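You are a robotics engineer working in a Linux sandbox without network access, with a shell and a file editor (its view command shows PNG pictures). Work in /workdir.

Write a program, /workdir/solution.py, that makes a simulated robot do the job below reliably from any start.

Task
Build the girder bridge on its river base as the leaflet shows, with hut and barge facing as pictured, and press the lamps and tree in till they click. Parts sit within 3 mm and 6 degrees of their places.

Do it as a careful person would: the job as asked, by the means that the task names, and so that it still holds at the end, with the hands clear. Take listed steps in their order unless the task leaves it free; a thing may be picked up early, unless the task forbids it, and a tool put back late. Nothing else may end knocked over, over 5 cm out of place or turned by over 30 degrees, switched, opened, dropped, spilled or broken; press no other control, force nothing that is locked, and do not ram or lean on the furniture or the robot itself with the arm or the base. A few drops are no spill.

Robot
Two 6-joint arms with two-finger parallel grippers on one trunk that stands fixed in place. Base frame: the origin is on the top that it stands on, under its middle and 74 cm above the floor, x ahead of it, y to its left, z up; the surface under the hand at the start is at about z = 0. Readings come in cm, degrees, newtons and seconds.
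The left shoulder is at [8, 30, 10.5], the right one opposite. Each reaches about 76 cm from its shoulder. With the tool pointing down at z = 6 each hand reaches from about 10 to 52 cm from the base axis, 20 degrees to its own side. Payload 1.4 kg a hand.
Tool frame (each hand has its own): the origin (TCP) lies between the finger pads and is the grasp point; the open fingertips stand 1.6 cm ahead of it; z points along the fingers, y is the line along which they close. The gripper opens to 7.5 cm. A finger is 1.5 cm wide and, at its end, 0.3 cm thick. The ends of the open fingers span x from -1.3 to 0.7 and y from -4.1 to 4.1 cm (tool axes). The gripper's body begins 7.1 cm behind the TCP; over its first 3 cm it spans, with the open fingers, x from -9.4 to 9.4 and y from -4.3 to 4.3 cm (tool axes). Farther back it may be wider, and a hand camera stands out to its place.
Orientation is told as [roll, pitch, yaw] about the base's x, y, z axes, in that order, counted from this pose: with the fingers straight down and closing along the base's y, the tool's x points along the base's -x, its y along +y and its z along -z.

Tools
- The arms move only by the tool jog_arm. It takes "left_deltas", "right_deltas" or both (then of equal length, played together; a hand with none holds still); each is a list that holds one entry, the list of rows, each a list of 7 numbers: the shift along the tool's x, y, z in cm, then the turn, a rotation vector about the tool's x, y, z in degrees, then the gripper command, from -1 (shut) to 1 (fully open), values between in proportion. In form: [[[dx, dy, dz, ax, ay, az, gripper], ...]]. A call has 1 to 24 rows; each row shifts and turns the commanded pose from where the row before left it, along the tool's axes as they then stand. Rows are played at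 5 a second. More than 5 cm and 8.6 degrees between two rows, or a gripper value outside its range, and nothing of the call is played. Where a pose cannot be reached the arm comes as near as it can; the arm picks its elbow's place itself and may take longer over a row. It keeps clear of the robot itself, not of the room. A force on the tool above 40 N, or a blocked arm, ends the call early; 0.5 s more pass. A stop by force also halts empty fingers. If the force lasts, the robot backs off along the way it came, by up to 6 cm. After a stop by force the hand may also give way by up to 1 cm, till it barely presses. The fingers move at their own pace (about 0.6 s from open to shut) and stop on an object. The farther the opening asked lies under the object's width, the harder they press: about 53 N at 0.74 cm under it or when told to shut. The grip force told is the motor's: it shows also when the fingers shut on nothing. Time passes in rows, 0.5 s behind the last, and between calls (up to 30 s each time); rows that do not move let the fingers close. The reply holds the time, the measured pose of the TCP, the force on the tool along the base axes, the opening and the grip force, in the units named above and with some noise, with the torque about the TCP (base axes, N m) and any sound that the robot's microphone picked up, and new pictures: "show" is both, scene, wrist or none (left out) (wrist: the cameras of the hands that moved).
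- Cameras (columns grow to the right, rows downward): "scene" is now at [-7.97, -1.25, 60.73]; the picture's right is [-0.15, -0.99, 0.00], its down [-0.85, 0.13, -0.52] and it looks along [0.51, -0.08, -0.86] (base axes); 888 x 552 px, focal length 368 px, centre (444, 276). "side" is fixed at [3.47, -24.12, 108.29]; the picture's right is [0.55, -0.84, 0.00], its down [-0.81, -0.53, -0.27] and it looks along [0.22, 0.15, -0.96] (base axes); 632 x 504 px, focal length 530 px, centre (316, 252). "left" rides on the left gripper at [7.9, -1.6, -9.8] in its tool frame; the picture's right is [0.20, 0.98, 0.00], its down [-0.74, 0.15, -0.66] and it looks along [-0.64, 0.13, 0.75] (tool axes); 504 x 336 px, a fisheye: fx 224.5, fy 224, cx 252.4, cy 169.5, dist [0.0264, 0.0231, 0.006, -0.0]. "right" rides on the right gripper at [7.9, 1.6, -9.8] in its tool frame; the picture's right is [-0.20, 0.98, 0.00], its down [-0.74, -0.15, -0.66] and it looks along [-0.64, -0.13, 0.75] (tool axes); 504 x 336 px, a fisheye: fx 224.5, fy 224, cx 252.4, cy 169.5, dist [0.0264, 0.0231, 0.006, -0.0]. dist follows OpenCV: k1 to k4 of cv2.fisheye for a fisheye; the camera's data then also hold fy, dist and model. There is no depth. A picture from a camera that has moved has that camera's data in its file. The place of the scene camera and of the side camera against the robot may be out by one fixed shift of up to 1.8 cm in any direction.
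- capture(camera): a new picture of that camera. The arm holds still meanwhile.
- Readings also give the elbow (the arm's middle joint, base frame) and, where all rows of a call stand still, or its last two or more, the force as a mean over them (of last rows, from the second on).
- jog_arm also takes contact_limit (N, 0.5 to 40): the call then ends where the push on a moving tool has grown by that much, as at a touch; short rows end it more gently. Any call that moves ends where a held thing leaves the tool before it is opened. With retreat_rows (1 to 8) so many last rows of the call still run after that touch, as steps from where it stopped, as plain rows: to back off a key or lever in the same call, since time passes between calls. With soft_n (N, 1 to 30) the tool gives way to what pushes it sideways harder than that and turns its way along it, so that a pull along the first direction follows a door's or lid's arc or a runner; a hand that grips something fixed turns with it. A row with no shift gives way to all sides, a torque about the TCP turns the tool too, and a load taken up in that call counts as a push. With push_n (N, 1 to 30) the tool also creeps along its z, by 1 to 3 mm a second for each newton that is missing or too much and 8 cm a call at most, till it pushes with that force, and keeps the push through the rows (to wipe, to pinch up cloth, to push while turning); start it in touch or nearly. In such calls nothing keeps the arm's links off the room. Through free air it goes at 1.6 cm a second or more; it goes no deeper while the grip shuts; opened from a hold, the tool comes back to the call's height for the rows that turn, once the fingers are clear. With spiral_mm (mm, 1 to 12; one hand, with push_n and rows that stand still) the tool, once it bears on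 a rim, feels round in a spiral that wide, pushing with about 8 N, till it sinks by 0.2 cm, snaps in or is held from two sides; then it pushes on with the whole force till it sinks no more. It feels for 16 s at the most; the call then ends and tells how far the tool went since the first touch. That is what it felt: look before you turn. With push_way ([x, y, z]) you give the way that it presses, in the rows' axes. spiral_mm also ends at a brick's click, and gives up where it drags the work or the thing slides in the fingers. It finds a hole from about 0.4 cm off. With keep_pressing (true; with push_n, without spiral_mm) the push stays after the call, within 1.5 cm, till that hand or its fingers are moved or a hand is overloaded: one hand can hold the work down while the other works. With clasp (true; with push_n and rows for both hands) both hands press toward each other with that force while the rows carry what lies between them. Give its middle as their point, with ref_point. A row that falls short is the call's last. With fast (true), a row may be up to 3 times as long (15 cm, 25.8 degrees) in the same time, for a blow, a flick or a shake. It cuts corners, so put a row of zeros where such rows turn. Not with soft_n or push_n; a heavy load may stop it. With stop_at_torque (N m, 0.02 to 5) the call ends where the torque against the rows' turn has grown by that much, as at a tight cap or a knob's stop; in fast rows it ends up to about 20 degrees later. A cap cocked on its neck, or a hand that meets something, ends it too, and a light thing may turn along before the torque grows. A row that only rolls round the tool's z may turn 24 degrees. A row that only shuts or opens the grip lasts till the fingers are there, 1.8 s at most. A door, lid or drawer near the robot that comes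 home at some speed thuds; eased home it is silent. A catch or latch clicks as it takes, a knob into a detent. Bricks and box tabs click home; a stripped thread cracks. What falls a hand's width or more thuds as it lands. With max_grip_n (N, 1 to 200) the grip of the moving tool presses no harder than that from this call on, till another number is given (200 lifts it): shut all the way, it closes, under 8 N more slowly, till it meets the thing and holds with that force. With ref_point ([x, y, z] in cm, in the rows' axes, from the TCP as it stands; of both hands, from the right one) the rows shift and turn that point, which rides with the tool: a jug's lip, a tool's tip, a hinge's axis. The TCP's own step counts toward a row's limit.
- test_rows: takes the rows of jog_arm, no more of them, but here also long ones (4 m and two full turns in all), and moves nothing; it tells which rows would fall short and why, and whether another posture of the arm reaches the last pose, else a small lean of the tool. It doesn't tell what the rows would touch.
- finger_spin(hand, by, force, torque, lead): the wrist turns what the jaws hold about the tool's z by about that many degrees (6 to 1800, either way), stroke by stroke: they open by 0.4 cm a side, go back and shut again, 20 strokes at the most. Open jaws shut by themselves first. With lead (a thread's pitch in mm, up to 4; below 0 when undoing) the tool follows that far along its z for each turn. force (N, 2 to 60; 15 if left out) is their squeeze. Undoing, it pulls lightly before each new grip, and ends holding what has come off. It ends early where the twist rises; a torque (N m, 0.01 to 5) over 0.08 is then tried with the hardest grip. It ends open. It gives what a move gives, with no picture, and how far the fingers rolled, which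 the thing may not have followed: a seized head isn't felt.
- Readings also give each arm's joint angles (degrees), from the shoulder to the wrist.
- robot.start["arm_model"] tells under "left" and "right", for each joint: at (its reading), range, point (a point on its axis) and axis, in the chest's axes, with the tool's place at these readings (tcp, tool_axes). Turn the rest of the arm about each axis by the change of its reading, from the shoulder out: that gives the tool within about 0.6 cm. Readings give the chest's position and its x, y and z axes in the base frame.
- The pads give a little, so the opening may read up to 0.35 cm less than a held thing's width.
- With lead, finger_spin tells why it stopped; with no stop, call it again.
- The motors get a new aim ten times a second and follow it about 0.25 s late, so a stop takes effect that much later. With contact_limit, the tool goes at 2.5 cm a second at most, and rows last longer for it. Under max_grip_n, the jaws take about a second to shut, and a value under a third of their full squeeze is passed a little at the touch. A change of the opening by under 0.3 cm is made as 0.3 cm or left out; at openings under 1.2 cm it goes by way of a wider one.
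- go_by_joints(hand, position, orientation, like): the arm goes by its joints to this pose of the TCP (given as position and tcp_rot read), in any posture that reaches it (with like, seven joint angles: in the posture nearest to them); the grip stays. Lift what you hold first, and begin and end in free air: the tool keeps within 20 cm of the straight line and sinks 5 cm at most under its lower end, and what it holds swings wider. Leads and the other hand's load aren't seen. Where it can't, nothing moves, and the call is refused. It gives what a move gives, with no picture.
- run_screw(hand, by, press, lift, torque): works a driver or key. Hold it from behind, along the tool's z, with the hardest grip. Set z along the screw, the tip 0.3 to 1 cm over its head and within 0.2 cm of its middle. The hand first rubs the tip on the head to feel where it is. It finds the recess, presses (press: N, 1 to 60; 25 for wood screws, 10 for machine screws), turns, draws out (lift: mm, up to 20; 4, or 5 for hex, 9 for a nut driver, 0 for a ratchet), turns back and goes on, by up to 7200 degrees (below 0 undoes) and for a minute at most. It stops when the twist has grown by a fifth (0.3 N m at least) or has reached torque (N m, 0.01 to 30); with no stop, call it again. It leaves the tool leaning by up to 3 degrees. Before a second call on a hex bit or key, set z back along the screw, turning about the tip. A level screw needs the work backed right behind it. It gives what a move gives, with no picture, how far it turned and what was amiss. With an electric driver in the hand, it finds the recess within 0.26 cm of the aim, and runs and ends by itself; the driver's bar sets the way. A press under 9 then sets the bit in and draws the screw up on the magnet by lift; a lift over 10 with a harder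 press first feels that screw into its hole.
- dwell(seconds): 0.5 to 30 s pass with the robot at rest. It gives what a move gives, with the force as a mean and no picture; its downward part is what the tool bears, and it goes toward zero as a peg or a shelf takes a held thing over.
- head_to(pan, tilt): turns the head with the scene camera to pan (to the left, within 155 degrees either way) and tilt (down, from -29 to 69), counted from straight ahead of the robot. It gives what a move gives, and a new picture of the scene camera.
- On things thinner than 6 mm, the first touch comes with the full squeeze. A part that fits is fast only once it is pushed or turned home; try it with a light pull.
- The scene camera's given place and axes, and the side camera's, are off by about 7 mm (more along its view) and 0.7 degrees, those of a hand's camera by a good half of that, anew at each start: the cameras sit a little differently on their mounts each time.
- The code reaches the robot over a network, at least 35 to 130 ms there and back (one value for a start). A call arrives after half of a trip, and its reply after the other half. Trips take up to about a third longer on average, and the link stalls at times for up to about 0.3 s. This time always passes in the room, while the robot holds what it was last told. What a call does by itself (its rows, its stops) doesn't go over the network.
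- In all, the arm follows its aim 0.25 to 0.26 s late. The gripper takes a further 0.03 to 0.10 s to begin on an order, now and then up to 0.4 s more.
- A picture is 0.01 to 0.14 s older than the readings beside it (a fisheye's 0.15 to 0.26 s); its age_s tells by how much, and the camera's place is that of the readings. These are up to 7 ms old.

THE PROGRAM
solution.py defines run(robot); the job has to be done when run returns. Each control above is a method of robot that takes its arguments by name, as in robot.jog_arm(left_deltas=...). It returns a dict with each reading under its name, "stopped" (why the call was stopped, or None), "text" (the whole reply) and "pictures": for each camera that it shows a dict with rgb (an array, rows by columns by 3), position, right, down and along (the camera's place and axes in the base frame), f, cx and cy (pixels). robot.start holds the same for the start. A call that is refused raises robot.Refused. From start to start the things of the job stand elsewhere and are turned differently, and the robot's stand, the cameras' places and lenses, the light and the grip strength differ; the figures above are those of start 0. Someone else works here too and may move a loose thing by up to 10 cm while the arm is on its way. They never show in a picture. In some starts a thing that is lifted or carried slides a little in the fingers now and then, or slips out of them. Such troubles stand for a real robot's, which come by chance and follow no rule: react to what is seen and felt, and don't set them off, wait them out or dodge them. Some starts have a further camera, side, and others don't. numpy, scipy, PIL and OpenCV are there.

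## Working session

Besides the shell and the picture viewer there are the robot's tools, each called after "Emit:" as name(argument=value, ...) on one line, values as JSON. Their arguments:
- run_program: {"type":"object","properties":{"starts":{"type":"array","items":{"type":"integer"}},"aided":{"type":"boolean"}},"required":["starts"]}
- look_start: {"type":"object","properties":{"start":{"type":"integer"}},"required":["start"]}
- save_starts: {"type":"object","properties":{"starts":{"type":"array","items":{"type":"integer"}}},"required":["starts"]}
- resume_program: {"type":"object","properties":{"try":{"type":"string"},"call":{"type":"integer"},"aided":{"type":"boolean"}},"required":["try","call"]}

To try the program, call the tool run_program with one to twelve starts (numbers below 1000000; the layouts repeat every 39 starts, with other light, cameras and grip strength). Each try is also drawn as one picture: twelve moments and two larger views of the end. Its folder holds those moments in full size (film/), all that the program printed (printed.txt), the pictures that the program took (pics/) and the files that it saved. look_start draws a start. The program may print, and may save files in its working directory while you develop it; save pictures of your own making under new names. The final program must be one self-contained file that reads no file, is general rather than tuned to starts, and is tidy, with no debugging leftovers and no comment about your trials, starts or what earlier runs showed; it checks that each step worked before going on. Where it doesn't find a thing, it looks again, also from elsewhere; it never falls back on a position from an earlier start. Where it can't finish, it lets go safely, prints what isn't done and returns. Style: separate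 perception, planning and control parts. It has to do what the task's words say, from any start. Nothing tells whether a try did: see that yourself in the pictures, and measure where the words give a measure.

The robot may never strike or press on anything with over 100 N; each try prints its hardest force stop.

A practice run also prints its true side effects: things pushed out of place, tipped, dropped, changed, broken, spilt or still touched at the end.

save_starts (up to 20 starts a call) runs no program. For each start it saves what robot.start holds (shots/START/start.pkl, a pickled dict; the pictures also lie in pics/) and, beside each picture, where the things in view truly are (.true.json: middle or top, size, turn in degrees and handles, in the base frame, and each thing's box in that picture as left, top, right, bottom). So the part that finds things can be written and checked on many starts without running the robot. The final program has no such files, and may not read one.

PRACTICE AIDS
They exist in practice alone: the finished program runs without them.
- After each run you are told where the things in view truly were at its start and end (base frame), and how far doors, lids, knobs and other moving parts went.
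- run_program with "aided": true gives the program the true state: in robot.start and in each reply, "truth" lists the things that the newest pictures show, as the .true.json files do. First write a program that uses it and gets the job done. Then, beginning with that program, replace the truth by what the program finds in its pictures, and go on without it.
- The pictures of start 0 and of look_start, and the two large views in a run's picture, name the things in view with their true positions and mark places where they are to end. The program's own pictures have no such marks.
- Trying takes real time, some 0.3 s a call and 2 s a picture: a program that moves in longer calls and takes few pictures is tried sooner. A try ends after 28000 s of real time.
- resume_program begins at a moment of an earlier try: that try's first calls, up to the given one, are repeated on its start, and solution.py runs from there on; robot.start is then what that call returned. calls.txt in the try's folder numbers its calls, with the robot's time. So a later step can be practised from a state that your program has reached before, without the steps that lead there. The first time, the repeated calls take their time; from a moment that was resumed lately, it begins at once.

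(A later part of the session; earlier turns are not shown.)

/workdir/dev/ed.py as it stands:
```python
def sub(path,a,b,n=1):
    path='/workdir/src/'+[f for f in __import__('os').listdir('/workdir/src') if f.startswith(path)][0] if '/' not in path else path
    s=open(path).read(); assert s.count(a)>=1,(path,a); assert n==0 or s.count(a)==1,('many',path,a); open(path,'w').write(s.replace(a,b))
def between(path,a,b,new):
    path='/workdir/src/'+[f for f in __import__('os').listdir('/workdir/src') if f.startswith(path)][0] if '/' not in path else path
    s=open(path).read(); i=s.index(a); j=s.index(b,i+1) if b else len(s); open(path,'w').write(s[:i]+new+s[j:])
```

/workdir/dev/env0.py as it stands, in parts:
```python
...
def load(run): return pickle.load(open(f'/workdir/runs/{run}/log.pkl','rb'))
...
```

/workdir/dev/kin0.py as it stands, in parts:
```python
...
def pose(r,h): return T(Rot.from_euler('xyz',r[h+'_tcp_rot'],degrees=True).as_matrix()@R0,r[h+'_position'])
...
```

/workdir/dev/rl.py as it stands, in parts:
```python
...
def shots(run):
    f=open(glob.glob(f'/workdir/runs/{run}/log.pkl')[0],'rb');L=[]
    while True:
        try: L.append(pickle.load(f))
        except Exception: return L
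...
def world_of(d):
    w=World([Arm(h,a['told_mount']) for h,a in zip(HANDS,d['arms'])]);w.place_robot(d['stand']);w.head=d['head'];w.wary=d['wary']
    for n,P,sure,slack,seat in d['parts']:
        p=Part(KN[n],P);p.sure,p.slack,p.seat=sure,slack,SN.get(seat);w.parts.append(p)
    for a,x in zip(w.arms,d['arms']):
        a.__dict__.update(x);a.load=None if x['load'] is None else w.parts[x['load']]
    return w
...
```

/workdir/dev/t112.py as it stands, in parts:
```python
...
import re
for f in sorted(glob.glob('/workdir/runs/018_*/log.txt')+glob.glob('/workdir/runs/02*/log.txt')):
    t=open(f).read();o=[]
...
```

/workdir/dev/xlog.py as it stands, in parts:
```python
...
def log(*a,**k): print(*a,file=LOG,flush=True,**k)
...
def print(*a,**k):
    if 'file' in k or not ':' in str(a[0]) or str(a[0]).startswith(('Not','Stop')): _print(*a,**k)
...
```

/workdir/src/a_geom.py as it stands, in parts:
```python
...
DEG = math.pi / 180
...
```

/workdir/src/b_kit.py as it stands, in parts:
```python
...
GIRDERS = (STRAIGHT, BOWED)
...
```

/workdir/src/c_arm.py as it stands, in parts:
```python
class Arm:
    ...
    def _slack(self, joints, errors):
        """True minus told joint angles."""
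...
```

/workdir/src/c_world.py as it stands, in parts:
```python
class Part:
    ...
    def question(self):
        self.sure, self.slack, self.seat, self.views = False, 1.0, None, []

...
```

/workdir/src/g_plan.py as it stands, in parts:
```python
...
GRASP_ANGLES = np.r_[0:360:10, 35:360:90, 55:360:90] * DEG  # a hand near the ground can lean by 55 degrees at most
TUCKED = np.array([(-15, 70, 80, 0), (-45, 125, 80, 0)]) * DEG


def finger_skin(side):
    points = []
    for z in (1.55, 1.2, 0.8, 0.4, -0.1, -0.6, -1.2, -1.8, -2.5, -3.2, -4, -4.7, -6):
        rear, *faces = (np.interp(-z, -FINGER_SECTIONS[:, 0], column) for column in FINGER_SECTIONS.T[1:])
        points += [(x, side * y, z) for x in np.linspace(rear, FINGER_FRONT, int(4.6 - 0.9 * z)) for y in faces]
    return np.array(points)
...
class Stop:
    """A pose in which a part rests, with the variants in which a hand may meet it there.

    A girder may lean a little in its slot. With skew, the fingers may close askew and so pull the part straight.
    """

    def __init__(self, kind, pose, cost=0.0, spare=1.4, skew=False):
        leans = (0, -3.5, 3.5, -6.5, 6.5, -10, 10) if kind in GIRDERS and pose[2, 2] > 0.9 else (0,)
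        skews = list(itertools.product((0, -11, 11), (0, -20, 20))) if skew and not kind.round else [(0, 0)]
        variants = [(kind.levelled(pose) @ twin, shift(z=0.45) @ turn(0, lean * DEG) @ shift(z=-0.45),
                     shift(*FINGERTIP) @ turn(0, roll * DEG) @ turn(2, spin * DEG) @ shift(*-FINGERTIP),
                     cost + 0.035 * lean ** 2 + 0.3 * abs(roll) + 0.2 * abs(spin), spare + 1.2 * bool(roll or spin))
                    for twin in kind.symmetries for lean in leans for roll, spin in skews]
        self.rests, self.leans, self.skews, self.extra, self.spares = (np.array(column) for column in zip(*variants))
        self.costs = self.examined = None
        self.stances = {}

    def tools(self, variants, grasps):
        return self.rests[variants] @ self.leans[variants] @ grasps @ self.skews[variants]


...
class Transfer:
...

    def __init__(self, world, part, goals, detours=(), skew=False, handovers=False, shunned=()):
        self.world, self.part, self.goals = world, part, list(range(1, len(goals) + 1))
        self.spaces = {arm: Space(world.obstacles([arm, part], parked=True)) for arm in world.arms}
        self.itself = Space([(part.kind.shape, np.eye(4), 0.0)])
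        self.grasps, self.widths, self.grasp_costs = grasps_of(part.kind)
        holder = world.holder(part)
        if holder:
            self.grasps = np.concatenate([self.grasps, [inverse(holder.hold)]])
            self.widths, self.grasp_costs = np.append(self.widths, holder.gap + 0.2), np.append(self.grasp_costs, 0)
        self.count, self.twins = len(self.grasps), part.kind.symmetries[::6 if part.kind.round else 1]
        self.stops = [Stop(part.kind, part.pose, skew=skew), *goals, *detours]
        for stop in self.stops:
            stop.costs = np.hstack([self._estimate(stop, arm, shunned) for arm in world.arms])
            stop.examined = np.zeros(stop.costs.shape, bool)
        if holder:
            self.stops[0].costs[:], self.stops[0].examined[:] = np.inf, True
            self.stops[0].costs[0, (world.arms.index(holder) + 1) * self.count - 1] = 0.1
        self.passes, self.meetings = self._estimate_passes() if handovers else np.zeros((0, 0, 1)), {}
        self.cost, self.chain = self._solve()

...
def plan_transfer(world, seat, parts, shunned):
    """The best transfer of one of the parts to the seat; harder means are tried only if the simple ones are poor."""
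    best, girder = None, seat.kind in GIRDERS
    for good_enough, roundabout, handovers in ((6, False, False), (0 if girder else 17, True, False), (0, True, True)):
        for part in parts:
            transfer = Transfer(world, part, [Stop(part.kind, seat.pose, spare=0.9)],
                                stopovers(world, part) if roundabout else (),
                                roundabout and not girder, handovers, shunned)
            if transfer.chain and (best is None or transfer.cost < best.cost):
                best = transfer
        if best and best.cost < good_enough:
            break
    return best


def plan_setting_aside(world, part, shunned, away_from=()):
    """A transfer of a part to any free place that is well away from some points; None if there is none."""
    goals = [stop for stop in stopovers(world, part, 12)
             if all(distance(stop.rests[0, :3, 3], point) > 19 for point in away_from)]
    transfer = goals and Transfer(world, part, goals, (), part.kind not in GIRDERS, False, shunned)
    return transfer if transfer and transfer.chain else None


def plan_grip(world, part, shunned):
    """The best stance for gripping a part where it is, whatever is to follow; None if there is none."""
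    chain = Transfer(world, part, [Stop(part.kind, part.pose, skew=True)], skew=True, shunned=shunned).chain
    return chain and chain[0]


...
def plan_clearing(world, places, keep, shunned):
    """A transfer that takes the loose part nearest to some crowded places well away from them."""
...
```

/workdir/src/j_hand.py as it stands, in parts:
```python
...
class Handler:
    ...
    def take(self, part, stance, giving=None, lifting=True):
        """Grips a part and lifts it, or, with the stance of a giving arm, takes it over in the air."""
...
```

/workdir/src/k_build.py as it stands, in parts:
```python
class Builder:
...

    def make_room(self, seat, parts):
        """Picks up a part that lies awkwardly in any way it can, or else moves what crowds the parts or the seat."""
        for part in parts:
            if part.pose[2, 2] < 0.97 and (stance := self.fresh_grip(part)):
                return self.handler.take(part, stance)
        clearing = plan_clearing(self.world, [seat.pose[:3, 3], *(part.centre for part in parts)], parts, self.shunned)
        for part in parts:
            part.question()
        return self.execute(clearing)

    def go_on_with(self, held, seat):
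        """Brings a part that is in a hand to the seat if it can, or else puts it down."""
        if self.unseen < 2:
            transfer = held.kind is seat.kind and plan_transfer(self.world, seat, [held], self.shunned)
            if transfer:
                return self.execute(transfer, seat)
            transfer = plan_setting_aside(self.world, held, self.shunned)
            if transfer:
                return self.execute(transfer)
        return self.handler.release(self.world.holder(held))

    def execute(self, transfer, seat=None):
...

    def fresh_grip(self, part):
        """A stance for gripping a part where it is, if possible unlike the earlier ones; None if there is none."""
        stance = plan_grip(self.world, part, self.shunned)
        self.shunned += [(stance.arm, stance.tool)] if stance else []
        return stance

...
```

```bash
cd /workdir; sed -n 1,100p src/c_arm.py; python - <<'E'
import pickle
s=pickle.load(open('/workdir/shots/0/start.pkl','rb'));m=s['arm_model']['right']
print([j['range'] for j in (m['joints'] if 'joints' in m else [])] or m)
E
```

```text
class Arm:
    """Kinematics of one arm, with a model of how far it truly is from what its motors tell.

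    The error model is a shift and turn of the arm's foot, an offset and a sag for each joint, and a shift and
    turn of the camera on its mount. It is learned from pictures of the base and of the arm's own fingers.
    """

    UPPER, FORE, KINK, WRIST = 26.4, math.hypot(24.5, 6), math.atan2(6, 24.5), 7.4
    TOOL = np.array([4.4, 0, 16.63])
    MASSES = ((1, (0, 0, 13.2), 1.2), (2, (-3, 0, 12.2), 1.0), (3, (0, 0, 2.2), 0.45), (4, (0, 0, 0), 0.4),
              (5, (-4, 0, -10), 0.8))
    FOOT, OFFSET, SAG, MOUNT = slice(0, 6), slice(6, 12), slice(12, 18), slice(18, 24)
    USUAL = np.concatenate([[0, 0, 0, 0, -DEG, 0], np.array([0, 0.6, -0.6, 0, 0, 0]) * DEG,
                            np.array([0, 0.035, 0.09, 0.25, 0.95, 1.0]) * DEG, np.zeros(6)])
    SPREAD = np.concatenate([[1.2, 1.2, 0.3], np.array([0.3, 0.4, 0.5]) * DEG,
                             np.array([0.8, 0.5, 0.5, 2, 2.5, 2]) * DEG,
                             np.array([0.01, 0.02, 0.06, 0.1, 0.3, 1.0]) * DEG, [0.4] * 3, [0.5 * DEG] * 3])

    def __init__(self, hand, told_mount):
        self.hand, self.side, self.told_mount = hand, 1 if hand == "left" else -1, told_mount
        self.stand, self.parked = np.eye(4), np.array([85 * self.side, 12, 70, 70, 0, 0]) * DEG
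        self.joints, self.gap, self.load = np.zeros(6), WIDEST, None
        self.hold = self.firm_hold = np.eye(4)  # the load's pose in the tool: as last seen, and as it was gripped
        self.foot = shift(5.98, 30 * self.side + 0.01, 10.5)
        self.low = np.array([-171.5 if hand == "left" else -146.5, -86.5, 31.5, -86.5, -86.5, -116.5]) * DEG
        self.high = np.array([146.5 if hand == "left" else 171.5, 116.5, 173.5, 86.5, 86.5, 116.5]) * DEG
        self.errors = self.USUAL.copy()
        self.sightings, self.finger_sightings = [], []
        self.covariance = np.diag(self.SPREAD ** 2)

    def told_links(self, joints):
        """The frames of the six links, the last one being the tool's, for one or many sets of joint angles."""
        q = np.moveaxis(np.asarray(joints, float), -1, 0)
        steps = (turn(2, q[0]), shift(x=2) @ turn(1, q[1]), shift(z=self.UPPER) @ turn(1, q[2]),
                 shift(-6, 0, 24.5) @ turn(1, q[3]), shift(z=self.WRIST) @ turn(0, q[4]),
                 turn(2, q[5]) @ shift(*self.TOOL))
        return np.stack(list(itertools.accumulate(steps, np.matmul, initial=self.foot))[1:], axis=-3)

    def told_tool(self, joints):
        return self.told_links(joints)[..., 5, :, :]

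    def told_joints(self, tool):
        """Inverse kinematics for one or many poses; not-a-number where the pose is too far."""
        rotation = tool[..., :3, :3]
        centre = tool[..., :3, 3] - rotation @ self.TOOL - self.foot[:3, 3]
        swing = np.arctan2(centre[..., 1], centre[..., 0])
        local = turn(2, -swing)[..., :3, :3] @ rotation
        lean = -np.arcsin(np.clip(local[..., 1, 2], -1, 1))
        pitch = np.arctan2(local[..., 0, 2], local[..., 2, 2]) % (2 * math.pi)
        rest = (turn(0, -lean) @ turn(1, -pitch))[..., :3, :3] @ local
        out = np.hypot(centre[..., 0], centre[..., 1]) - 2 - self.WRIST * np.sin(pitch)
        up = centre[..., 2] - self.WRIST * np.cos(pitch)
        cosine = (out ** 2 + up ** 2 - self.UPPER ** 2 - self.FORE ** 2) / (2 * self.UPPER * self.FORE)
        elbow = np.arccos(np.where(np.abs(cosine) < 1, cosine, np.nan))
        shoulder = np.arctan2(out, up) - np.arctan2(self.FORE * np.sin(elbow), self.UPPER + self.FORE * cosine)
        return np.stack([swing, shoulder, elbow + self.KINK, pitch - shoulder - elbow - self.KINK, lean,
                         np.arctan2(rest[..., 1, 0], rest[..., 0, 0])], axis=-1)

    def _slack(self, joints, errors):
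        """True minus told joint angles."""
        links = self.told_links(joints)
        torque, weight, moment = np.zeros(np.shape(joints)), 0.0, 0.0
        for number, place, mass in self.MASSES[::-1]:
            link = links[..., number, :3, :]
            weight, moment = weight + 0.098 * mass, moment + 0.098 * mass * (link @ (*place, 1))
            lever, axis = moment - weight * link[..., 3], link[..., (2, 1, 1, 1, 0, 2)[number]]
            torque[..., number] = lever[..., 0] * axis[..., 1] - lever[..., 1] * axis[..., 0]
        return errors[self.OFFSET] + errors[self.SAG] * torque

    def _stand(self, errors):
        return self.stand @ self.foot @ twist(errors[self.FOOT]) @ inverse(self.foot)

    def links(self, joints, errors=None):
        """Where the links truly are at these told joint angles."""
        errors = self.errors if errors is None else errors
        return self._stand(errors) @ self.told_links(joints + self._slack(joints, errors))

    @property
    def tool(self):
        return self.links(self.joints)[5]

    def frames(self, joints, gap):
        """The poses of the links, the camera, the two fingers and the load for many sets of joint angles.

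        Two more follow: where, seen from the hand, the robot takes its own base and this arm's upper link to be.
        """
        links, told = self.links(joints), self.told_links(joints)
        believed = links[:, 5:] @ inverse(told[:, 5:])
        riders = links[:, 5:] @ np.array([self.mount, np.eye(4), np.eye(4), self.hold])
        riders[:, 1:3, :3, 3] += riders[:, 1:3, :3, 1] * np.reshape(gap, (-1, 1, 1)) * [[0.5], [-0.5]]
        return np.concatenate([links, riders, believed, believed @ told[:, 1:2]], axis=1)

    def bodies(self, joints=None):
        return list(zip(ARM_SHAPES, self.frames(np.array([self.joints if joints is None else joints]), self.gap)[0]))

    def joints_for(self, tool):
        """The told joint angles at which the tool truly has this pose."""
        true = self.told_joints(inverse(self._stand(self.errors)) @ tool)
        return true - self._slack(true - self.errors[self.OFFSET], self.errors)

{'at': [0.26, 24.84, 0.0, 72.85, 82.09, 89.8, 0.37], 'range': [[-148.0, 173.0], [-88.0, 118.0], [0.0, 0.0], [2.0, 175.0], [-88.0, 88.0], [2.0, 178.0], [-118.0, 118.0]], 'point': [[6.0, -30.0, -4.09], [8.0, -29.99, 0.0], [8.0, -29.99, 0.0], [19.09, -29.94, 23.96], [44.17, -29.82, 26.63], [48.15, -29.81, 19.25], [44.21, -29.81, 15.7]], 'axis': [[0.0, 0.0, 1.0], [-0.0046, 1.0, 0.0], [0.0, 0.0, 0.0], [-0.0046, 1.0, 0.0], [-0.0046, 1.0, 0.0], [-1.0, -0.0046, -0.0039], [0.0039, 0.0036, -1.0]], 'slides': [False, False, False, False, False, False, False], 'tcp': [39.87, -29.76, 2.58], 'tool_axes': [[-1.0, 0.0018, -0.0039], [0.0018, 1.0, 0.0036], [0.0039, 0.0036, -1.0]]}
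```

```bash
cd /workdir/dev; cat > t113.py <<'E'
from rl import *
R=[]
for d in sorted(glob.glob('/workdir/runs/01[678]_*')+glob.glob('/workdir/runs/02*')):
    if not glob.glob(d+'/log.pkl'): continue
    S=shots(d.split('/')[-1])
    for k in (0,1):
        J=np.array([e['world']['arms'][k]['joints'] for e in S]);w=world_of(S[-1]['world']);a=w.arms[k]
        w2=world_of(S[min(20,len(S)-1)]['world']);b=w2.arms[k]
        T=J+a._slack(J,a.errors);i=J[:,3].argmax()
        R.append((d[-3:],k,*(a.errors[a.OFFSET][3:]/DEG).round(1),(b.errors[9]/DEG).round(1),(J[i,3]/DEG).round(1),(T[i,3]/DEG).round(1),(abs(T[:,4]).max()/DEG).round(1),(abs(T[:,5]).max()/DEG).round(1)))
R.sort(key=lambda r:-r[2])
print('run arm off4 off5 off6 off4early maxtold4 maxtrue4 max5 max6')
for r in R[:16]+R[-4:]: print(*r)
A=np.array([r[2:] for r in R]);print(A.std(axis=0).round(1),A.max(axis=0),np.sort(A[:,5])[-12:])
E
time python t113.py
```

```text
run arm off4 off5 off6 off4early maxtold4 maxtrue4 max5 max6
303 1 5.4 -2.1 0.1 5.4 72.3 77.7 56.2 109.7
193 1 4.2 0.8 -2.1 3.6 84.4 88.7 51.7 112.0
187 1 4.1 1.2 -2.3 3.5 86.7 90.7 55.2 111.7
304 0 4.1 -0.2 0.7 3.8 83.8 88.1 56.9 115.0
304 1 4.0 1.2 -2.2 3.4 86.1 90.0 67.9 112.3
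261 0 3.9 -0.6 0.1 3.5 86.6 90.5 57.1 111.8
275 1 3.9 0.8 0.1 3.8 78.0 81.8 59.8 110.6
187 0 3.7 -0.2 0.5 3.1 82.6 86.6 47.6 113.4
289 0 3.6 0.1 0.4 3.4 86.4 90.0 52.7 111.9
243 1 3.5 -1.5 1.7 2.9 85.0 88.6 72.6 115.2
307 1 3.3 0.7 -0.1 3.0 84.1 87.3 79.0 113.1
192 0 3.2 -0.3 0.2 2.9 86.1 89.2 61.8 109.3
193 0 3.2 -0.3 -2.0 2.8 86.5 89.9 65.2 112.9
241 0 3.2 0.5 -1.7 3.0 86.8 89.8 55.7 114.8
259 1 3.2 2.6 -1.7 2.6 84.3 87.6 63.4 111.4
294 0 3.2 -0.6 4.9 2.4 84.3 87.6 65.2 106.2
237 0 -2.9 0.6 2.8 -3.3 86.0 83.1 50.9 114.9
228 1 -4.5 -0.1 2.7 -4.4 82.2 77.7 78.1 113.4
306 1 -4.7 -0.1 2.5 -4.5 85.9 81.2 52.4 112.4
296 0 -5.0 1.0 -0.8 -5.5 86.7 81.4 74.1 106.2
[2.2 1.3 2.1 2.  3.  3.4 7.6 2.9] [  5.4   4.6   5.    5.4  88.1  90.7  80.6 119.2] [88.6 88.7 88.9 89.1 89.2 89.3 89.8 89.9 90.  90.  90.5 90.7]
real	0m6.935s
user	0m2.882s
sys	0m2.906s
```

```bash
cd /workdir/dev; cat > t114.py <<'E'
from rl import *
import re
rows=[]
for d in sorted(glob.glob('/workdir/runs/01[678]_*')+glob.glob('/workdir/runs/02*')):
    if not glob.glob(d+'/log.pkl'): continue
    S=shots(d.split('/')[-1]);last=None;off=[a['errors'][9]/DEG for a in S[-1]['world']['arms']]
    for l in open(d+'/log.txt'):
        m=re.match(r'\s+[\d.]+ ([lr]) (\d+) (?:fast )?miss \[(.*?)\] F \[(.*?)\]',l)
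        if m: last=(m[1],np.array(m[3].split(),float),np.array(m[4].split(),float))
        elif l.strip().startswith('picture') and last:
            k='lr'.index(last[0]);n=int(l.split()[1])
            if n<len(S):
                j=S[n]['world']['arms'][k]['joints'];u=np.array([math.cos(j[0]),math.sin(j[0]),0])
                if last[2][2]<5: rows.append((int(d[-3:]),k,off[k],j[2]/DEG,j[3]/DEG,last[1]@u,last[2]@u))
            last=None
R=np.array(rows)
def tab(R):
    for a,b in((0,60),(60,70),(70,75),(75,78),(78,80),(80,81),(81,82),(82,83),(83,84),(84,85),(85,90)):
        s=R[(R[:,4]>=a)&(R[:,4]<b)]
        if len(s): print('%d-%d n%d miss %.1f±%.1f F %.1f±%.1f'%(a,b,len(s),s[:,5].mean(),s[:,5].std(),s[:,6].mean(),s[:,6].std()),end=' | ')
    print('\n')
m=(R[:,0]==304)&(R[:,1]==1);tab(R[m]);tab(R[~m&(R[:,2]>3)]);tab(R[R[:,2]<3])
print('by elbow, j4>78');
for a,b in((25,40),(40,45),(45,50),(50,60),(60,180)):
    for X in (R[m],R[~m]):
        s=X[(X[:,3]>=a)&(X[:,3]<b)&(X[:,4]>78)]
        if len(s): print('%d-%d n%d miss %.1f±%.1f'%(a,b,len(s),s[:,5].mean(),s[:,5].std()),end=' | ')
    print()
E
python t114.py
```

```text
0-60 n44 miss 0.0±1.0 F -0.4±2.0 | 60-70 n45 miss -0.1±1.4 F 1.1±2.5 | 70-75 n18 miss 0.4±0.9 F 0.4±2.5 | 75-78 n15 miss -0.6±1.5 F -0.4±2.9 | 78-80 n8 miss -2.7±5.8 F 0.5±2.6 | 80-81 n9 miss 4.5±7.3 F -0.2±4.6 | 81-82 n54 miss 0.4±4.6 F 3.2±2.9 | 82-83 n45 miss -2.5±4.7 F 2.2±3.9 | 84-85 n3 miss 5.2±3.2 F -3.8±1.9 | 85-90 n2 miss -7.3±5.9 F -1.5±1.5 | 

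0-60 n530 miss -0.0±1.2 F 0.1±2.5 | 60-70 n364 miss -0.1±1.3 F 0.9±2.7 | 70-75 n248 miss -0.3±1.6 F 1.0±2.7 | 75-78 n147 miss -0.4±1.4 F 1.4±2.7 | 78-80 n109 miss -0.2±1.5 F 0.3±3.5 | 80-81 n38 miss -0.2±1.1 F 0.1±3.3 | 81-82 n56 miss 0.5±5.0 F 0.0±3.6 | 82-83 n37 miss 0.2±4.1 F 0.1±3.9 | 83-84 n35 miss 9.5±36.2 F -0.7±3.7 | 84-85 n32 miss 0.3±3.2 F -1.7±2.6 | 85-90 n16 miss 4.1±15.6 F -0.5±2.6 | 

0-60 n2618 miss 0.3±10.2 F 0.1±2.6 | 60-70 n2141 miss -0.0±1.1 F 0.6±2.4 | 70-75 n1514 miss -0.0±1.4 F 0.7±2.5 | 75-78 n1062 miss -0.1±1.7 F 1.0±2.3 | 78-80 n751 miss -0.1±1.1 F 1.1±2.5 | 80-81 n337 miss -0.5±7.3 F 0.7±2.8 | 81-82 n387 miss -0.1±1.1 F 0.6±2.8 | 82-83 n272 miss 0.1±1.0 F 0.1±2.9 | 83-84 n321 miss 0.1±1.0 F -0.5±2.9 | 84-85 n271 miss 0.0±1.1 F -0.9±2.9 | 85-90 n330 miss 0.1±1.1 F -1.2±2.7 | 

by elbow, j4>78
25-40 n39 miss 1.2±6.4 | 25-40 n222 miss 1.3±8.9 | 
40-45 n60 miss -1.1±4.3 | 40-45 n143 miss 1.7±16.1 | 
45-50 n4 miss -4.6±7.5 | 45-50 n210 miss 0.2±1.3 | 
50-60 n3 miss 2.9±3.1 | 50-60 n431 miss 0.0±1.2 | 
60-180 n15 miss -2.5±5.3 | 60-180 n1986 miss -0.2±3.2 | 
```

```bash
cd /workdir/dev; sed -i '/^def tab/,$d' t114.py; cat >> t114.py <<'E'
R=R[abs(R[:,5])<20]
print('share of |miss|>3.5mm; rows offset, cols told j4')
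cols=((74,78),(78,80),(80,81),(81,82),(82,83),(83,84),(84,85),(85,86),(86,90));print('      ',*['%-8s'%('%d-%d'%c) for c in cols])
for o1,o2 in((-6,0),(0,1),(1,1.5),(1.5,2),(2,2.5),(2.5,3),(3,3.5),(3.5,6)):
    X=R[(R[:,2]>=o1)&(R[:,2]<o2)];print('%-6s'%o1,*['%-8s'%('%d/%d'%((abs(s[:,5])>3.5).sum(),len(s))) for a,b in cols for s in [X[(X[:,4]>=a)&(X[:,4]<b)]]])
for r,k,o in sorted({tuple(x) for x in R[R[:,2]>2.4][:,:3]},key=lambda x:-x[2]):
    X=R[(R[:,0]==r)&(R[:,1]==k)&(R[:,2]==o)];print(int(r),'%.1f'%o,*['%-8s'%('%d/%d'%((abs(s[:,5])>3.5).sum(),len(s))) for a,b in cols for s in [X[(X[:,4]>=a)&(X[:,4]<b)]]])
E
python t114.py; sed -n 101,171p ../src/c_arm.py; grep -n "\.high\b" ../src/[d-k]*.py | grep -i arm | cut -c1-160
```

```text
share of |miss|>3.5mm; rows offset, cols told j4
       74-78    78-80    80-81    81-82    82-83    83-84    84-85    85-86    86-90   
-6     5/911    4/519    1/233    1/274    0/196    0/235    1/199    0/168    3/81    
0      1/119    0/72     0/30     0/52     0/29     0/33     0/28     0/25     0/15    
1      0/194    1/75     0/37     0/27     0/28     0/28     0/26     0/15     0/8     
1.5    2/77     0/58     0/21     0/25     1/10     0/16     0/12     1/10     0/1     
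2      0/23     0/13     0/6      0/6      0/6      0/2      0/2      0/0      0/1     
2.5    1/22     0/14     1/9      0/3      0/3      0/7      1/4      0/3      0/3     
3      1/71     0/40     0/24     1/22     0/11     0/10     1/9      0/2      0/2     
3.5    2/135    5/77     3/22     29/87    27/71    3/23     7/26     3/6      2/7     
303 5.4 0/0      0/0      0/0      0/0      0/0      0/0      0/0      0/0      0/0     
193 4.2 0/15     1/8      0/1      0/1      1/2      0/2      2/2      0/0      0/0     
187 4.1 0/12     1/12     0/3      4/7      3/6      2/3      0/2      1/1      0/1     
304 4.1 0/6      0/5      0/1      1/6      2/6      0/1      0/0      0/0      0/0     
304 4.0 1/17     2/8      3/8      23/54    20/45    0/0      2/3      0/1      1/1     
275 3.9 0/1      0/0      0/0      0/0      0/0      0/0      0/0      0/0      0/0     
261 3.9 1/31     1/14     0/2      0/6      0/3      0/5      2/9      1/2      1/3     
187 3.7 0/6      0/3      0/1      0/3      0/2      0/0      0/0      0/0      0/0     
289 3.6 0/35     0/15     0/5      0/6      0/6      0/7      0/6      1/2      0/2     
243 3.5 0/12     0/12     0/1      1/4      1/1      1/5      1/4      0/0      0/0     
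307 3.3 0/13     0/3      0/3      1/4      0/2      0/0      0/1      0/0      0/0     
192 3.2 0/2      0/4      0/1      0/1      0/1      0/0      0/0      0/0      0/1     
241 3.2 0/19     0/14     0/9      0/7      0/4      0/3      0/3      0/1      0/1     
259 3.2 0/10     0/10     0/5      0/2      0/1      0/3      0/1      0/0      0/0     
294 3.2 0/7      0/3      0/2      0/2      0/1      0/3      1/3      0/0      0/0     
193 3.2 1/14     0/3      0/1      0/5      0/2      0/0      0/0      0/1      0/0     
309 3.1 0/6      0/3      0/3      0/1      0/0      0/1      0/1      0/0      0/0     
289 3.1 0/0      0/0      0/0      0/0      0/0      0/0      0/0      0/0      0/0     
185 2.7 1/22     0/13     1/8      0/3      0/2      0/7      1/3      0/3      0/2     
296 2.6 0/0      0/1      0/1      0/0      0/1      0/0      0/1      0/0      0/1     
291 2.5 0/2      0/1      0/2      0/0      0/0      0/0      0/1      0/0      0/0     
    def leeway(self, joints):
        """The angle left to the nearest joint limit, or to where the wrist comes over the first joint's axis."""
        slants = np.cumsum(joints[..., 1:4], axis=-1) - (0, self.KINK, 0)
        off_axis = (np.sin(slants) @ (self.UPPER, self.FORE, self.WRIST) - 3) / self.FORE
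        to_limit = np.minimum(joints - self.low, self.high - joints).min(axis=-1)
        return np.nan_to_num(np.minimum(to_limit, off_axis), nan=-1.0)

    def feasible(self, joints):
        """The nearest joint angles within the limits that leave the fingertips, or the load's foot, in place."""
        def place(angles):
            return apply(self.told_tool(angles), [self.hold[:3, 3] if self.load else FINGERTIP]).swapaxes(-1, -2)

        near = np.clip(joints, self.low, self.high)
        shares = (near == joints) * np.array([1, 1, 1, 0.1, 0.05, 0])
        for _ in range(3):
            slopes = np.concatenate([place(near + shares * step) - place(near) for step in 1e-4 * np.eye(6)], axis=-1)
            near += 1e-4 * shares * (np.linalg.pinv(slopes, 0.004) @ (place(joints) - place(near)))[..., 0]
        return np.clip(near, self.low, self.high)

    @property
    def mount(self):
        return self.told_mount @ twist(self.errors[self.MOUNT])

    def _camera(self, joints, errors):
        return self.links(joints, errors)[..., 5, :, :] @ self.told_mount @ twist(errors[self.MOUNT])

    def _camera_slopes(self, joints):
        """The camera poses, and how they move in their own axes with each error."""
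        poses = self._camera(joints, self.errors)
        moved = [small_twist(inverse(poses) @ self._camera(joints, self.errors + step)) / 1e-5
                 for step in np.eye(len(self.errors)) * 1e-5]
        return poses, np.stack(moved, axis=-1)

    def camera_doubt(self):
        """The covariance of the camera's present pose in its own axes."""
        slopes = self._camera_slopes(self.joints)[1]
        return slopes @ self.covariance @ slopes.T + doubt_of(0.05, 0.1)

    def learn_camera(self, seen_pose, information):
        """Takes in where a picture shows the camera to be; information is in the camera's axes."""
        weight = np.linalg.inv(np.linalg.inv(information / 2 + np.eye(6) * 1e-3) + doubt_of(0.04, 0.06))
        self.sightings = [old for old in self.sightings if np.abs(old[0] - self.joints).max() > 4 * DEG]
        self.sightings.append((self.joints, seen_pose, weight))
        self._solve()

    def learn_mount(self, seen_mount, information):
        """Takes in where a picture shows the camera to sit against the fingers."""
        weight = np.linalg.inv(np.linalg.inv(information / 4 + np.eye(6) * 1e-3) + doubt_of(0.06, 0.15))
        self.finger_sightings.append((untwist(inverse(self.told_mount) @ seen_mount), weight))
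        self._solve()

    def _solve(self):
        """Robust least squares over all sightings."""
        for _ in range(6):
            terms = [(np.eye(24)[self.MOUNT], seen - self.errors[self.MOUNT], weight)
                     for seen, weight in self.finger_sightings]
            if self.sightings:
                joints, seen, weights = (np.array(column) for column in zip(*self.sightings))
                poses, slopes = self._camera_slopes(joints)
                terms += zip(slopes, small_twist(inverse(poses) @ seen), weights)
            information, pull = np.diag(self.SPREAD ** -2), (self.USUAL - self.errors) / self.SPREAD ** 2
            for slopes, miss, weight in terms:
                weighted = slopes.T @ weight / math.sqrt(1 + miss @ weight @ miss / 12)
                information, pull = information + weighted @ slopes, pull + weighted @ miss
            self.covariance = np.linalg.inv(information)
            step = self.covariance @ pull
            self.errors = self.errors + step
            if step @ pull < 0.3:
                break


../src/g_plan.py:175:        return np.clip(aim, arm.low + 2 * DEG, arm.high - 2 * DEG)
```

```bash
cd /workdir/dev; python - <<'E'
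from ed import *
sub('c_arm','''        self.low = np.array([-171.5 if hand == "left" else -146.5, -86.5, 31.5, -86.5, -86.5, -116.5]) * DEG
        self.high = np.array([146.5 if hand == "left" else 171.5, 116.5, 173.5, 86.5, 86.5, 116.5]) * DEG
''','''        self.told_low = np.array([-171.5 if hand == "left" else -146.5, -86.5, 31.5, -86.5, -86.5, -116.5]) * DEG
        self.told_high = np.array([146.5 if hand == "left" else 171.5, 116.5, 173.5, 86.5, 86.5, 116.5]) * DEG
''')
sub('c_arm','''    def leeway(self, joints):''','''    @property
    def low(self):
        """The lowest told joint angles at which the true ones are within the limits as well."""
        return self.told_low - np.minimum(self.errors[self.OFFSET], 0)

    @property
    def high(self):
        return self.told_high - np.maximum(self.errors[self.OFFSET], 0)

    def leeway(self, joints):''')
sub('g_','''TUCKED = np.array([(-15, 70, 80, 0), (-45, 125, 80, 0)]) * DEG
''','''TUCKED = np.array([(-15, 70, 80, 0), (-45, 125, 80, 0)]) * DEG

# How the fingers may close on a part: their roll and spin against it in degrees, and how much wider they open.
SQUARE = [(0, 0, 0.0)]
ASKEW = SQUARE + [(roll, spin, 1.2) for roll in (0, -11, 11) for spin in (0, -20, 20) if roll or spin]
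ANYHOW = ASKEW + [(0, 0, -0.7)] + [(roll, spin, 0.2 + abs(spin) / 20)
                                   for roll in (-11, 11, -22, 22, -32, 32) for spin in (0, -20, 20)]
''')
sub('g_','''With skew, the fingers may close askew and so pull the part straight.''','''Fingers that close askew pull the part straight.''')
sub('g_','''cost=0.0, spare=1.4, skew=False):''','''cost=0.0, spare=1.4, skews=SQUARE):''')
sub('g_','''        skews = list(itertools.product((0, -11, 11), (0, -20, 20))) if skew and not kind.round else [(0, 0)]
''','')
sub('g_','''0.2 * abs(spin), spare + 1.2 * bool(roll or spin))
                    for twin in kind.symmetries for lean in leans for roll, spin in skews]''','''0.2 * abs(spin) + 3 * (wider < 0), spare + wider)
                    for twin in kind.symmetries for lean in leans
                    for roll, spin, wider in (SQUARE if kind.round else skews)]''')
sub('g_','detours=(), skew=False, handovers','detours=(), skews=SQUARE, handovers')
sub('g_','[Stop(part.kind, part.pose, skew=skew), *goals','[Stop(part.kind, part.pose, skews=skews), *goals')
sub('g_','roundabout and not girder, handovers, shunned)','ASKEW if roundabout and not girder else SQUARE, handovers, shunned)')
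sub('g_','(), part.kind not in GIRDERS, False, shunned)','(), SQUARE if part.kind in GIRDERS else ASKEW, False, shunned)')
sub('g_','def plan_grip(world, part, shunned):','def plan_grip(world, part, skews, shunned):')
sub('g_','[Stop(part.kind, part.pose, skew=True)], skew=True, shunned=shunned)','[Stop(part.kind, part.pose, skews=skews)], skews=skews, shunned=shunned)')
between('k_','    def make_room(self, seat, parts):','    def go_on_with(','''    def make_room(self, seat, parts):
        """Picks up a part that lies awkwardly, or moves what crowds the parts or the seat, or grips a part anyhow."""
        clearing = plan_clearing(self.world, [seat.pose[:3, 3], *(part.centre for part in parts)], parts, self.shunned)
        cornered = not clearing and self.tries[seat] > 2 and seat.kind not in GIRDERS
        for part in parts:
            if (cornered or part.pose[2, 2] < 0.97) and (grip := self.fresh_grip(part, ANYHOW if cornered else ASKEW)):
                return self.handler.take(part, grip)
        for part in parts:
            part.question()
        return self.execute(clearing)

''')
sub('k_','def fresh_grip(self, part):','def fresh_grip(self, part, skews=SQUARE):')
sub('k_','plan_grip(self.world, part, self.shunned)','plan_grip(self.world, part, skews, self.shunned)')
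E
cd ..; grep -n -A14 "def make_room" src/k_build.py; awk 'length>120' src/*.py; dev/mk.sh; python dev/lint.py; sed -n 126,200p src/g_plan.py; grep -n "\.low\|\.high" dev/mock.py | cut -c1-140; tail -22 dev/mock.py | cut -c1-260
```

```text
71:    def make_room(self, seat, parts):
72-        """Picks up a part that lies awkwardly, or moves what crowds the parts or the seat, or grips a part anyhow."""
73-        clearing = plan_clearing(self.world, [seat.pose[:3, 3], *(part.centre for part in parts)], parts, self.shunned)
74-        cornered = not clearing and self.tries[seat] > 2 and seat.kind not in GIRDERS
75-        for part in parts:
76-            if (cornered or part.pose[2, 2] < 0.97) and (grip := self.fresh_grip(part, ANYHOW if cornered else ASKEW)):
77-                return self.handler.take(part, grip)
78-        for part in parts:
79-            part.question()
80-        return self.execute(clearing)
81-
82-    def go_on_with(self, held, seat):
83-        """Brings a part that is in a hand to the seat if it can, or else puts it down."""
84-        if self.unseen < 2:
85-            transfer = held.kind is seat.kind and plan_transfer(self.world, seat, [held], self.shunned)
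2790 solution.py
unused ['run', '_', '__init__']
undefined {'setback', 'refusal'}
class Way:
    """Seeks a free way for an arm to some joint angles, by growing routes from both ends until two meet.

    The room wanted around the arm grows with the distance from the ends; the longer it takes, the less is asked for.
    """

    ATTEMPTS = 500

    def __init__(self, world, arm, goal):
        self.arm, self.ends, self.space = arm, np.array([arm.joints, goal]), Space(world.obstacles([arm, arm.load]))
        self.end_room, self.strictness = self._room(self.ends), 1.0

    def shortest(self, searches):
        """The joint angles to pass on the shortest way that so many searches find, or None."""
        paths = itertools.islice(iter(self._search, None), searches)
        return min(paths, key=lambda path: joint_distance(np.array([self.ends[0], *path[:-1]]), path).sum(),
                   default=None)

    def _search(self):
        trees, route = [[[end]] for end in self.ends], [self.ends[0]]
        for attempt in range(self.ATTEMPTS):
            side, self.strictness = attempt % 2, max(1 - attempt / 250, 0.45)
            if attempt:
                route = self._grow(trees[side], self._aim(trees[side], attempt))
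            other = route and self._grow(trees[1 - side], route[-1])
            if other and np.allclose(other[-1], route[-1]):
                return self._shorten((route + other[-2::-1])[::1 - 2 * side])
        return None

    def _room(self, joints):
        return arm_room(self.space, self.arm.frames(joints, self.arm.gap), self.arm.load and self.arm.load.kind)

    def _free_share(self, start, end):
        """How much of a straight way can be gone."""
        shares = (1 - np.cos(np.linspace(0, math.pi, int(joint_distance(start, end) / 1.8) + 5))) / 2
        joints = start + shares[1:, None] * (end - start)
        wanted = (np.minimum(self.end_room, 0.7 * self.strictness * self.end_room) - 0.05
                  + 0.1 * self.strictness ** 1.5 * joint_distance(joints[:, None], self.ends))
        free = self._room(joints) > np.minimum(wanted.min(axis=1), 0.99 * self.strictness * TRANSIT_ROOM)
        free &= self.arm.leeway(joints) > min(self.arm.leeway(self.ends).min() - DEG, 0)
        return shares[np.cumprod(free).sum()]

    def _aim(self, tree, attempt):
        """Random joint angles: above the tree's root, drawn in between the two ends, or near any of its tips."""
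        arm, boldness = self.arm, min(attempt / 60, 1)
        if attempt % 6 in (1, 2):
            rise = RANDOM.uniform(4, 14) * (UP + RANDOM.normal(0, 0.15 + 0.8 * boldness, 3))
            aim = arm.joints_for(shift(*rise) @ arm.links(tree[0][0])[5])
        elif attempt % 6 in (3, 4):
            aim = self.ends[0] + RANDOM.uniform() * (self.ends[1] - self.ends[0]) + RANDOM.normal(0, boldness / 2, 6)
            aim[1:5] += RANDOM.uniform(0.2, 1) * (RANDOM.choice(TUCKED) - aim[1:5])
        else:
            aim = np.full(6, np.nan)
        if not np.isfinite(aim).all():
            aim = tree[RANDOM.integers(len(tree))][-1] + RANDOM.normal(0, 5, 6) / JOINT_REACH
        return np.clip(aim, arm.low + 2 * DEG, arm.high - 2 * DEG)

    def _grow(self, tree, aim):
        """Adds to a tree the route that gets nearest to the aim, and gives it; None if it gets nowhere."""
        route = tree[joint_distance(np.array([route[-1] for route in tree]), aim).argmin()]
        share = self._free_share(route[-1], aim)
        if share < 1 and share * joint_distance(route[-1], aim) < 1:
            return None
        tree.append(route + [aim if share == 1 else route[-1] + 0.8 * share * (aim - route[-1])])
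        return tree[-1]

    def _shorten(self, route):
        path, here = [], 0
        while here < len(route) - 1:
            here = next(there for there in range(len(route) - 1, here, -1)
                        if there == here + 1 or self._free_share(route[here], route[there]) == 1)
            path.append(route[here])
        return path


    def capture(m,camera):
        a=m.w.arms[HANDS.index(camera)];return dict(pictures=m.pic(camera,a.told_tool(a.joints)@a.told_mount,a.tool@a.mount))
    def head_to(m,pan,tilt):
        T=shift(-8,0,60)@turn(2,(pan-90)*DEG)@turn(0,(-90-tilt)*DEG);return dict(m.reply(),pictures=m.pic('scene',T,m.w.stand@T))
    def jog_arm(m,left_deltas=None,right_deltas=None,fast=False,push_n=0,**o):
        a=m.w.arms[left_deltas is None];T=a.told_tool(a.joints);rows=(left_deltas or right_deltas)[0];m.t+=.2*len(rows)+.6;b=m.w.arms[left_deltas is not None]
        for r in rows:
            if np.linalg.norm(r[:3])>5*(1+2*fast) or np.linalg.norm(r[3:6])>8.6*(1+2*fast) or abs(r[6])>1: raise m.Refused('row %s'%r)
            T=T@twist(np.array(r[:6])*[1,1,1,DEG,DEG,DEG])
        if push_n: T=shift(z=-.4)@T
        a.joints=a.told_joints(T);assert a.leeway(a.joints)>-.03;g=3.75*(r[6]+1)
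        if a.load:
            a.load.pose=a.tool@a.hold;m.n+=fast
            if fast and str(m.n) in sys.argv[2:]: p=a.load;p.pose=p.kind.settled(shift(-14,RANDOM.uniform(-20,20))@turn(2,1.)@p.kind.rests[0]);a.load=None;a.gap=0;log('DROP');return m.reply()
            if g>a.gap: a.load=None;a.gap=g
        else:
            if g<.1<a.gap:
                tip=apply(a.tool,FINGERTIP);p=min(m.w.parts,key=lambda p:distance(apply(p.pose,skin(p.kind.shape,.5)),tip).min());G,W,_=grasps_of(p.kind)
                X=(p.pose@p.kind.symmetries)[:,None]@G;i=(distance(X[...,:3,3],a.tool[:3,3])+3*angle_between(X,a.tool)).argmin();g=W[i%len(G)]-.1;a.load=p;a.hold=inverse(G[i%len(G)])
            a.gap=g
        return m.reply('heard: snap' if push_n else '')
m=Mock();run(m);print(m.t,time.process_time(),[(q.name,round(d,1)) for q in SEATS if (d:=min(distance(p.pose[:3,3],q.pose[:3,3]) for p in m.w.parts))>.3][:3])
```

```bash
cd /workdir; ls; ls dev | head -200; cat dev/mk.sh; wc -l src/*.py solution.py
```

```text
dev
log.pkl
log.txt
pics
runs
shots
solution.py
src
src_bak015
src_bak016
src_bak018
src_bak020
src_bak021
start0
surv.py
v
ba.py
bank.py
cal.pkl
cal2.pkl
cam0.py
cams.pkl
crops.py
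crops2.py
ds.py
e1.py
e2.py
e3.py
e4.py
e5.py
e6.py
e7.py
e8.py
e9.py
ed.py
endm.py
ends.py
env.py
env0.py
ev.py
ev_fit.py
ex0.py
extra.pkl
fin.pkl
fin0.pkl
fin1.pkl
gs.py
ins.py
kin0.py
kits.pkl
leaf.py
lg.py
lint.py
mk.sh
mock.py
mock0.py
ms.py
o0.txt
o1.txt
old_geom.py
old_view.py
par.sh
pd.py
pe.sh
pm.py
ribs.pkl
rl.py
run1.py
run2.py
run3.py
rz.py
self.pkl
sheet.py
show.py
sim0.py
slips.py
src_012
t1.py
t10.py
t100.py
t101.py
t101.txt
t102.py
t103.py
t104.py
t104.txt
t105.py
t106.py
t107.py
t107.txt
t108.py
t109.py
t11.py
t110.py
t111.py
t112.py
t113.py
t114.py
t12.py
t13.py
t14.py
t15.py
t16.py
t17.py
t18.py
t19.py
t2.py
t20.py
t21.py
t22.py
t23.py
t24.py
t25.py
t26.py
t27.py
t28.py
t29.py
t3.py
t30.py
t31.py
t32.py
t33.py
t34.py
t35.py
t36.py
t37.py
t38.py
t39.py
t4.py
t40.py
t41.py
t42.py
t43.py
t44.py
t45.py
t46.py
t47.py
t48.py
t49.py
t5.py
t50.py
t51.py
t52.py
t53.py
t54.py
t55.py
t6.py
t60.py
t61.py
t62.py
t63.py
t64.py
t65.py
t66.py
t67.py
t68.py
t68b.py
t7.py
t70.py
t71.py
t72.py
t73.py
t74.py
t75.py
t76.py
t77.py
t78.py
t8.py
t80.py
t81.py
t82.py
t83.py
t84.py
t85.py
t86.py
t87.py
t88.py
t89.py
t9.py
t90.py
t91.py
t92.py
t93.py
t94.py
t95.py
t96.py
t97.py
t98.py
t99.py
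two.sh
wc017_0.pkl
wc017_1.pkl
wi.py
wit0.pkl
wit1.pkl
x1.py
x2.py
x3.py
xdrop.py
xlog.py
xstuck.py
#!/bin/bash
cd /workdir; python - src/*.py "$@" <<'P'
import sys,ast
s='\n\n\n'.join(open(f).read().strip('\n') for f in sys.argv[1:])+'\n';ast.parse(s);open('solution.py','w').write(s)
P
wc -l solution.py
   254 src/a_geom.py
   283 src/b_kit.py
   180 src/c_arm.py
    87 src/c_world.py
   227 src/d_view.py
   214 src/e_track.py
   272 src/f_find.py
   579 src/g_plan.py
   157 src/h_rig.py
   138 src/i_survey.py
   229 src/j_hand.py
   155 src/k_build.py
  2790 solution.py
  5565 total
```

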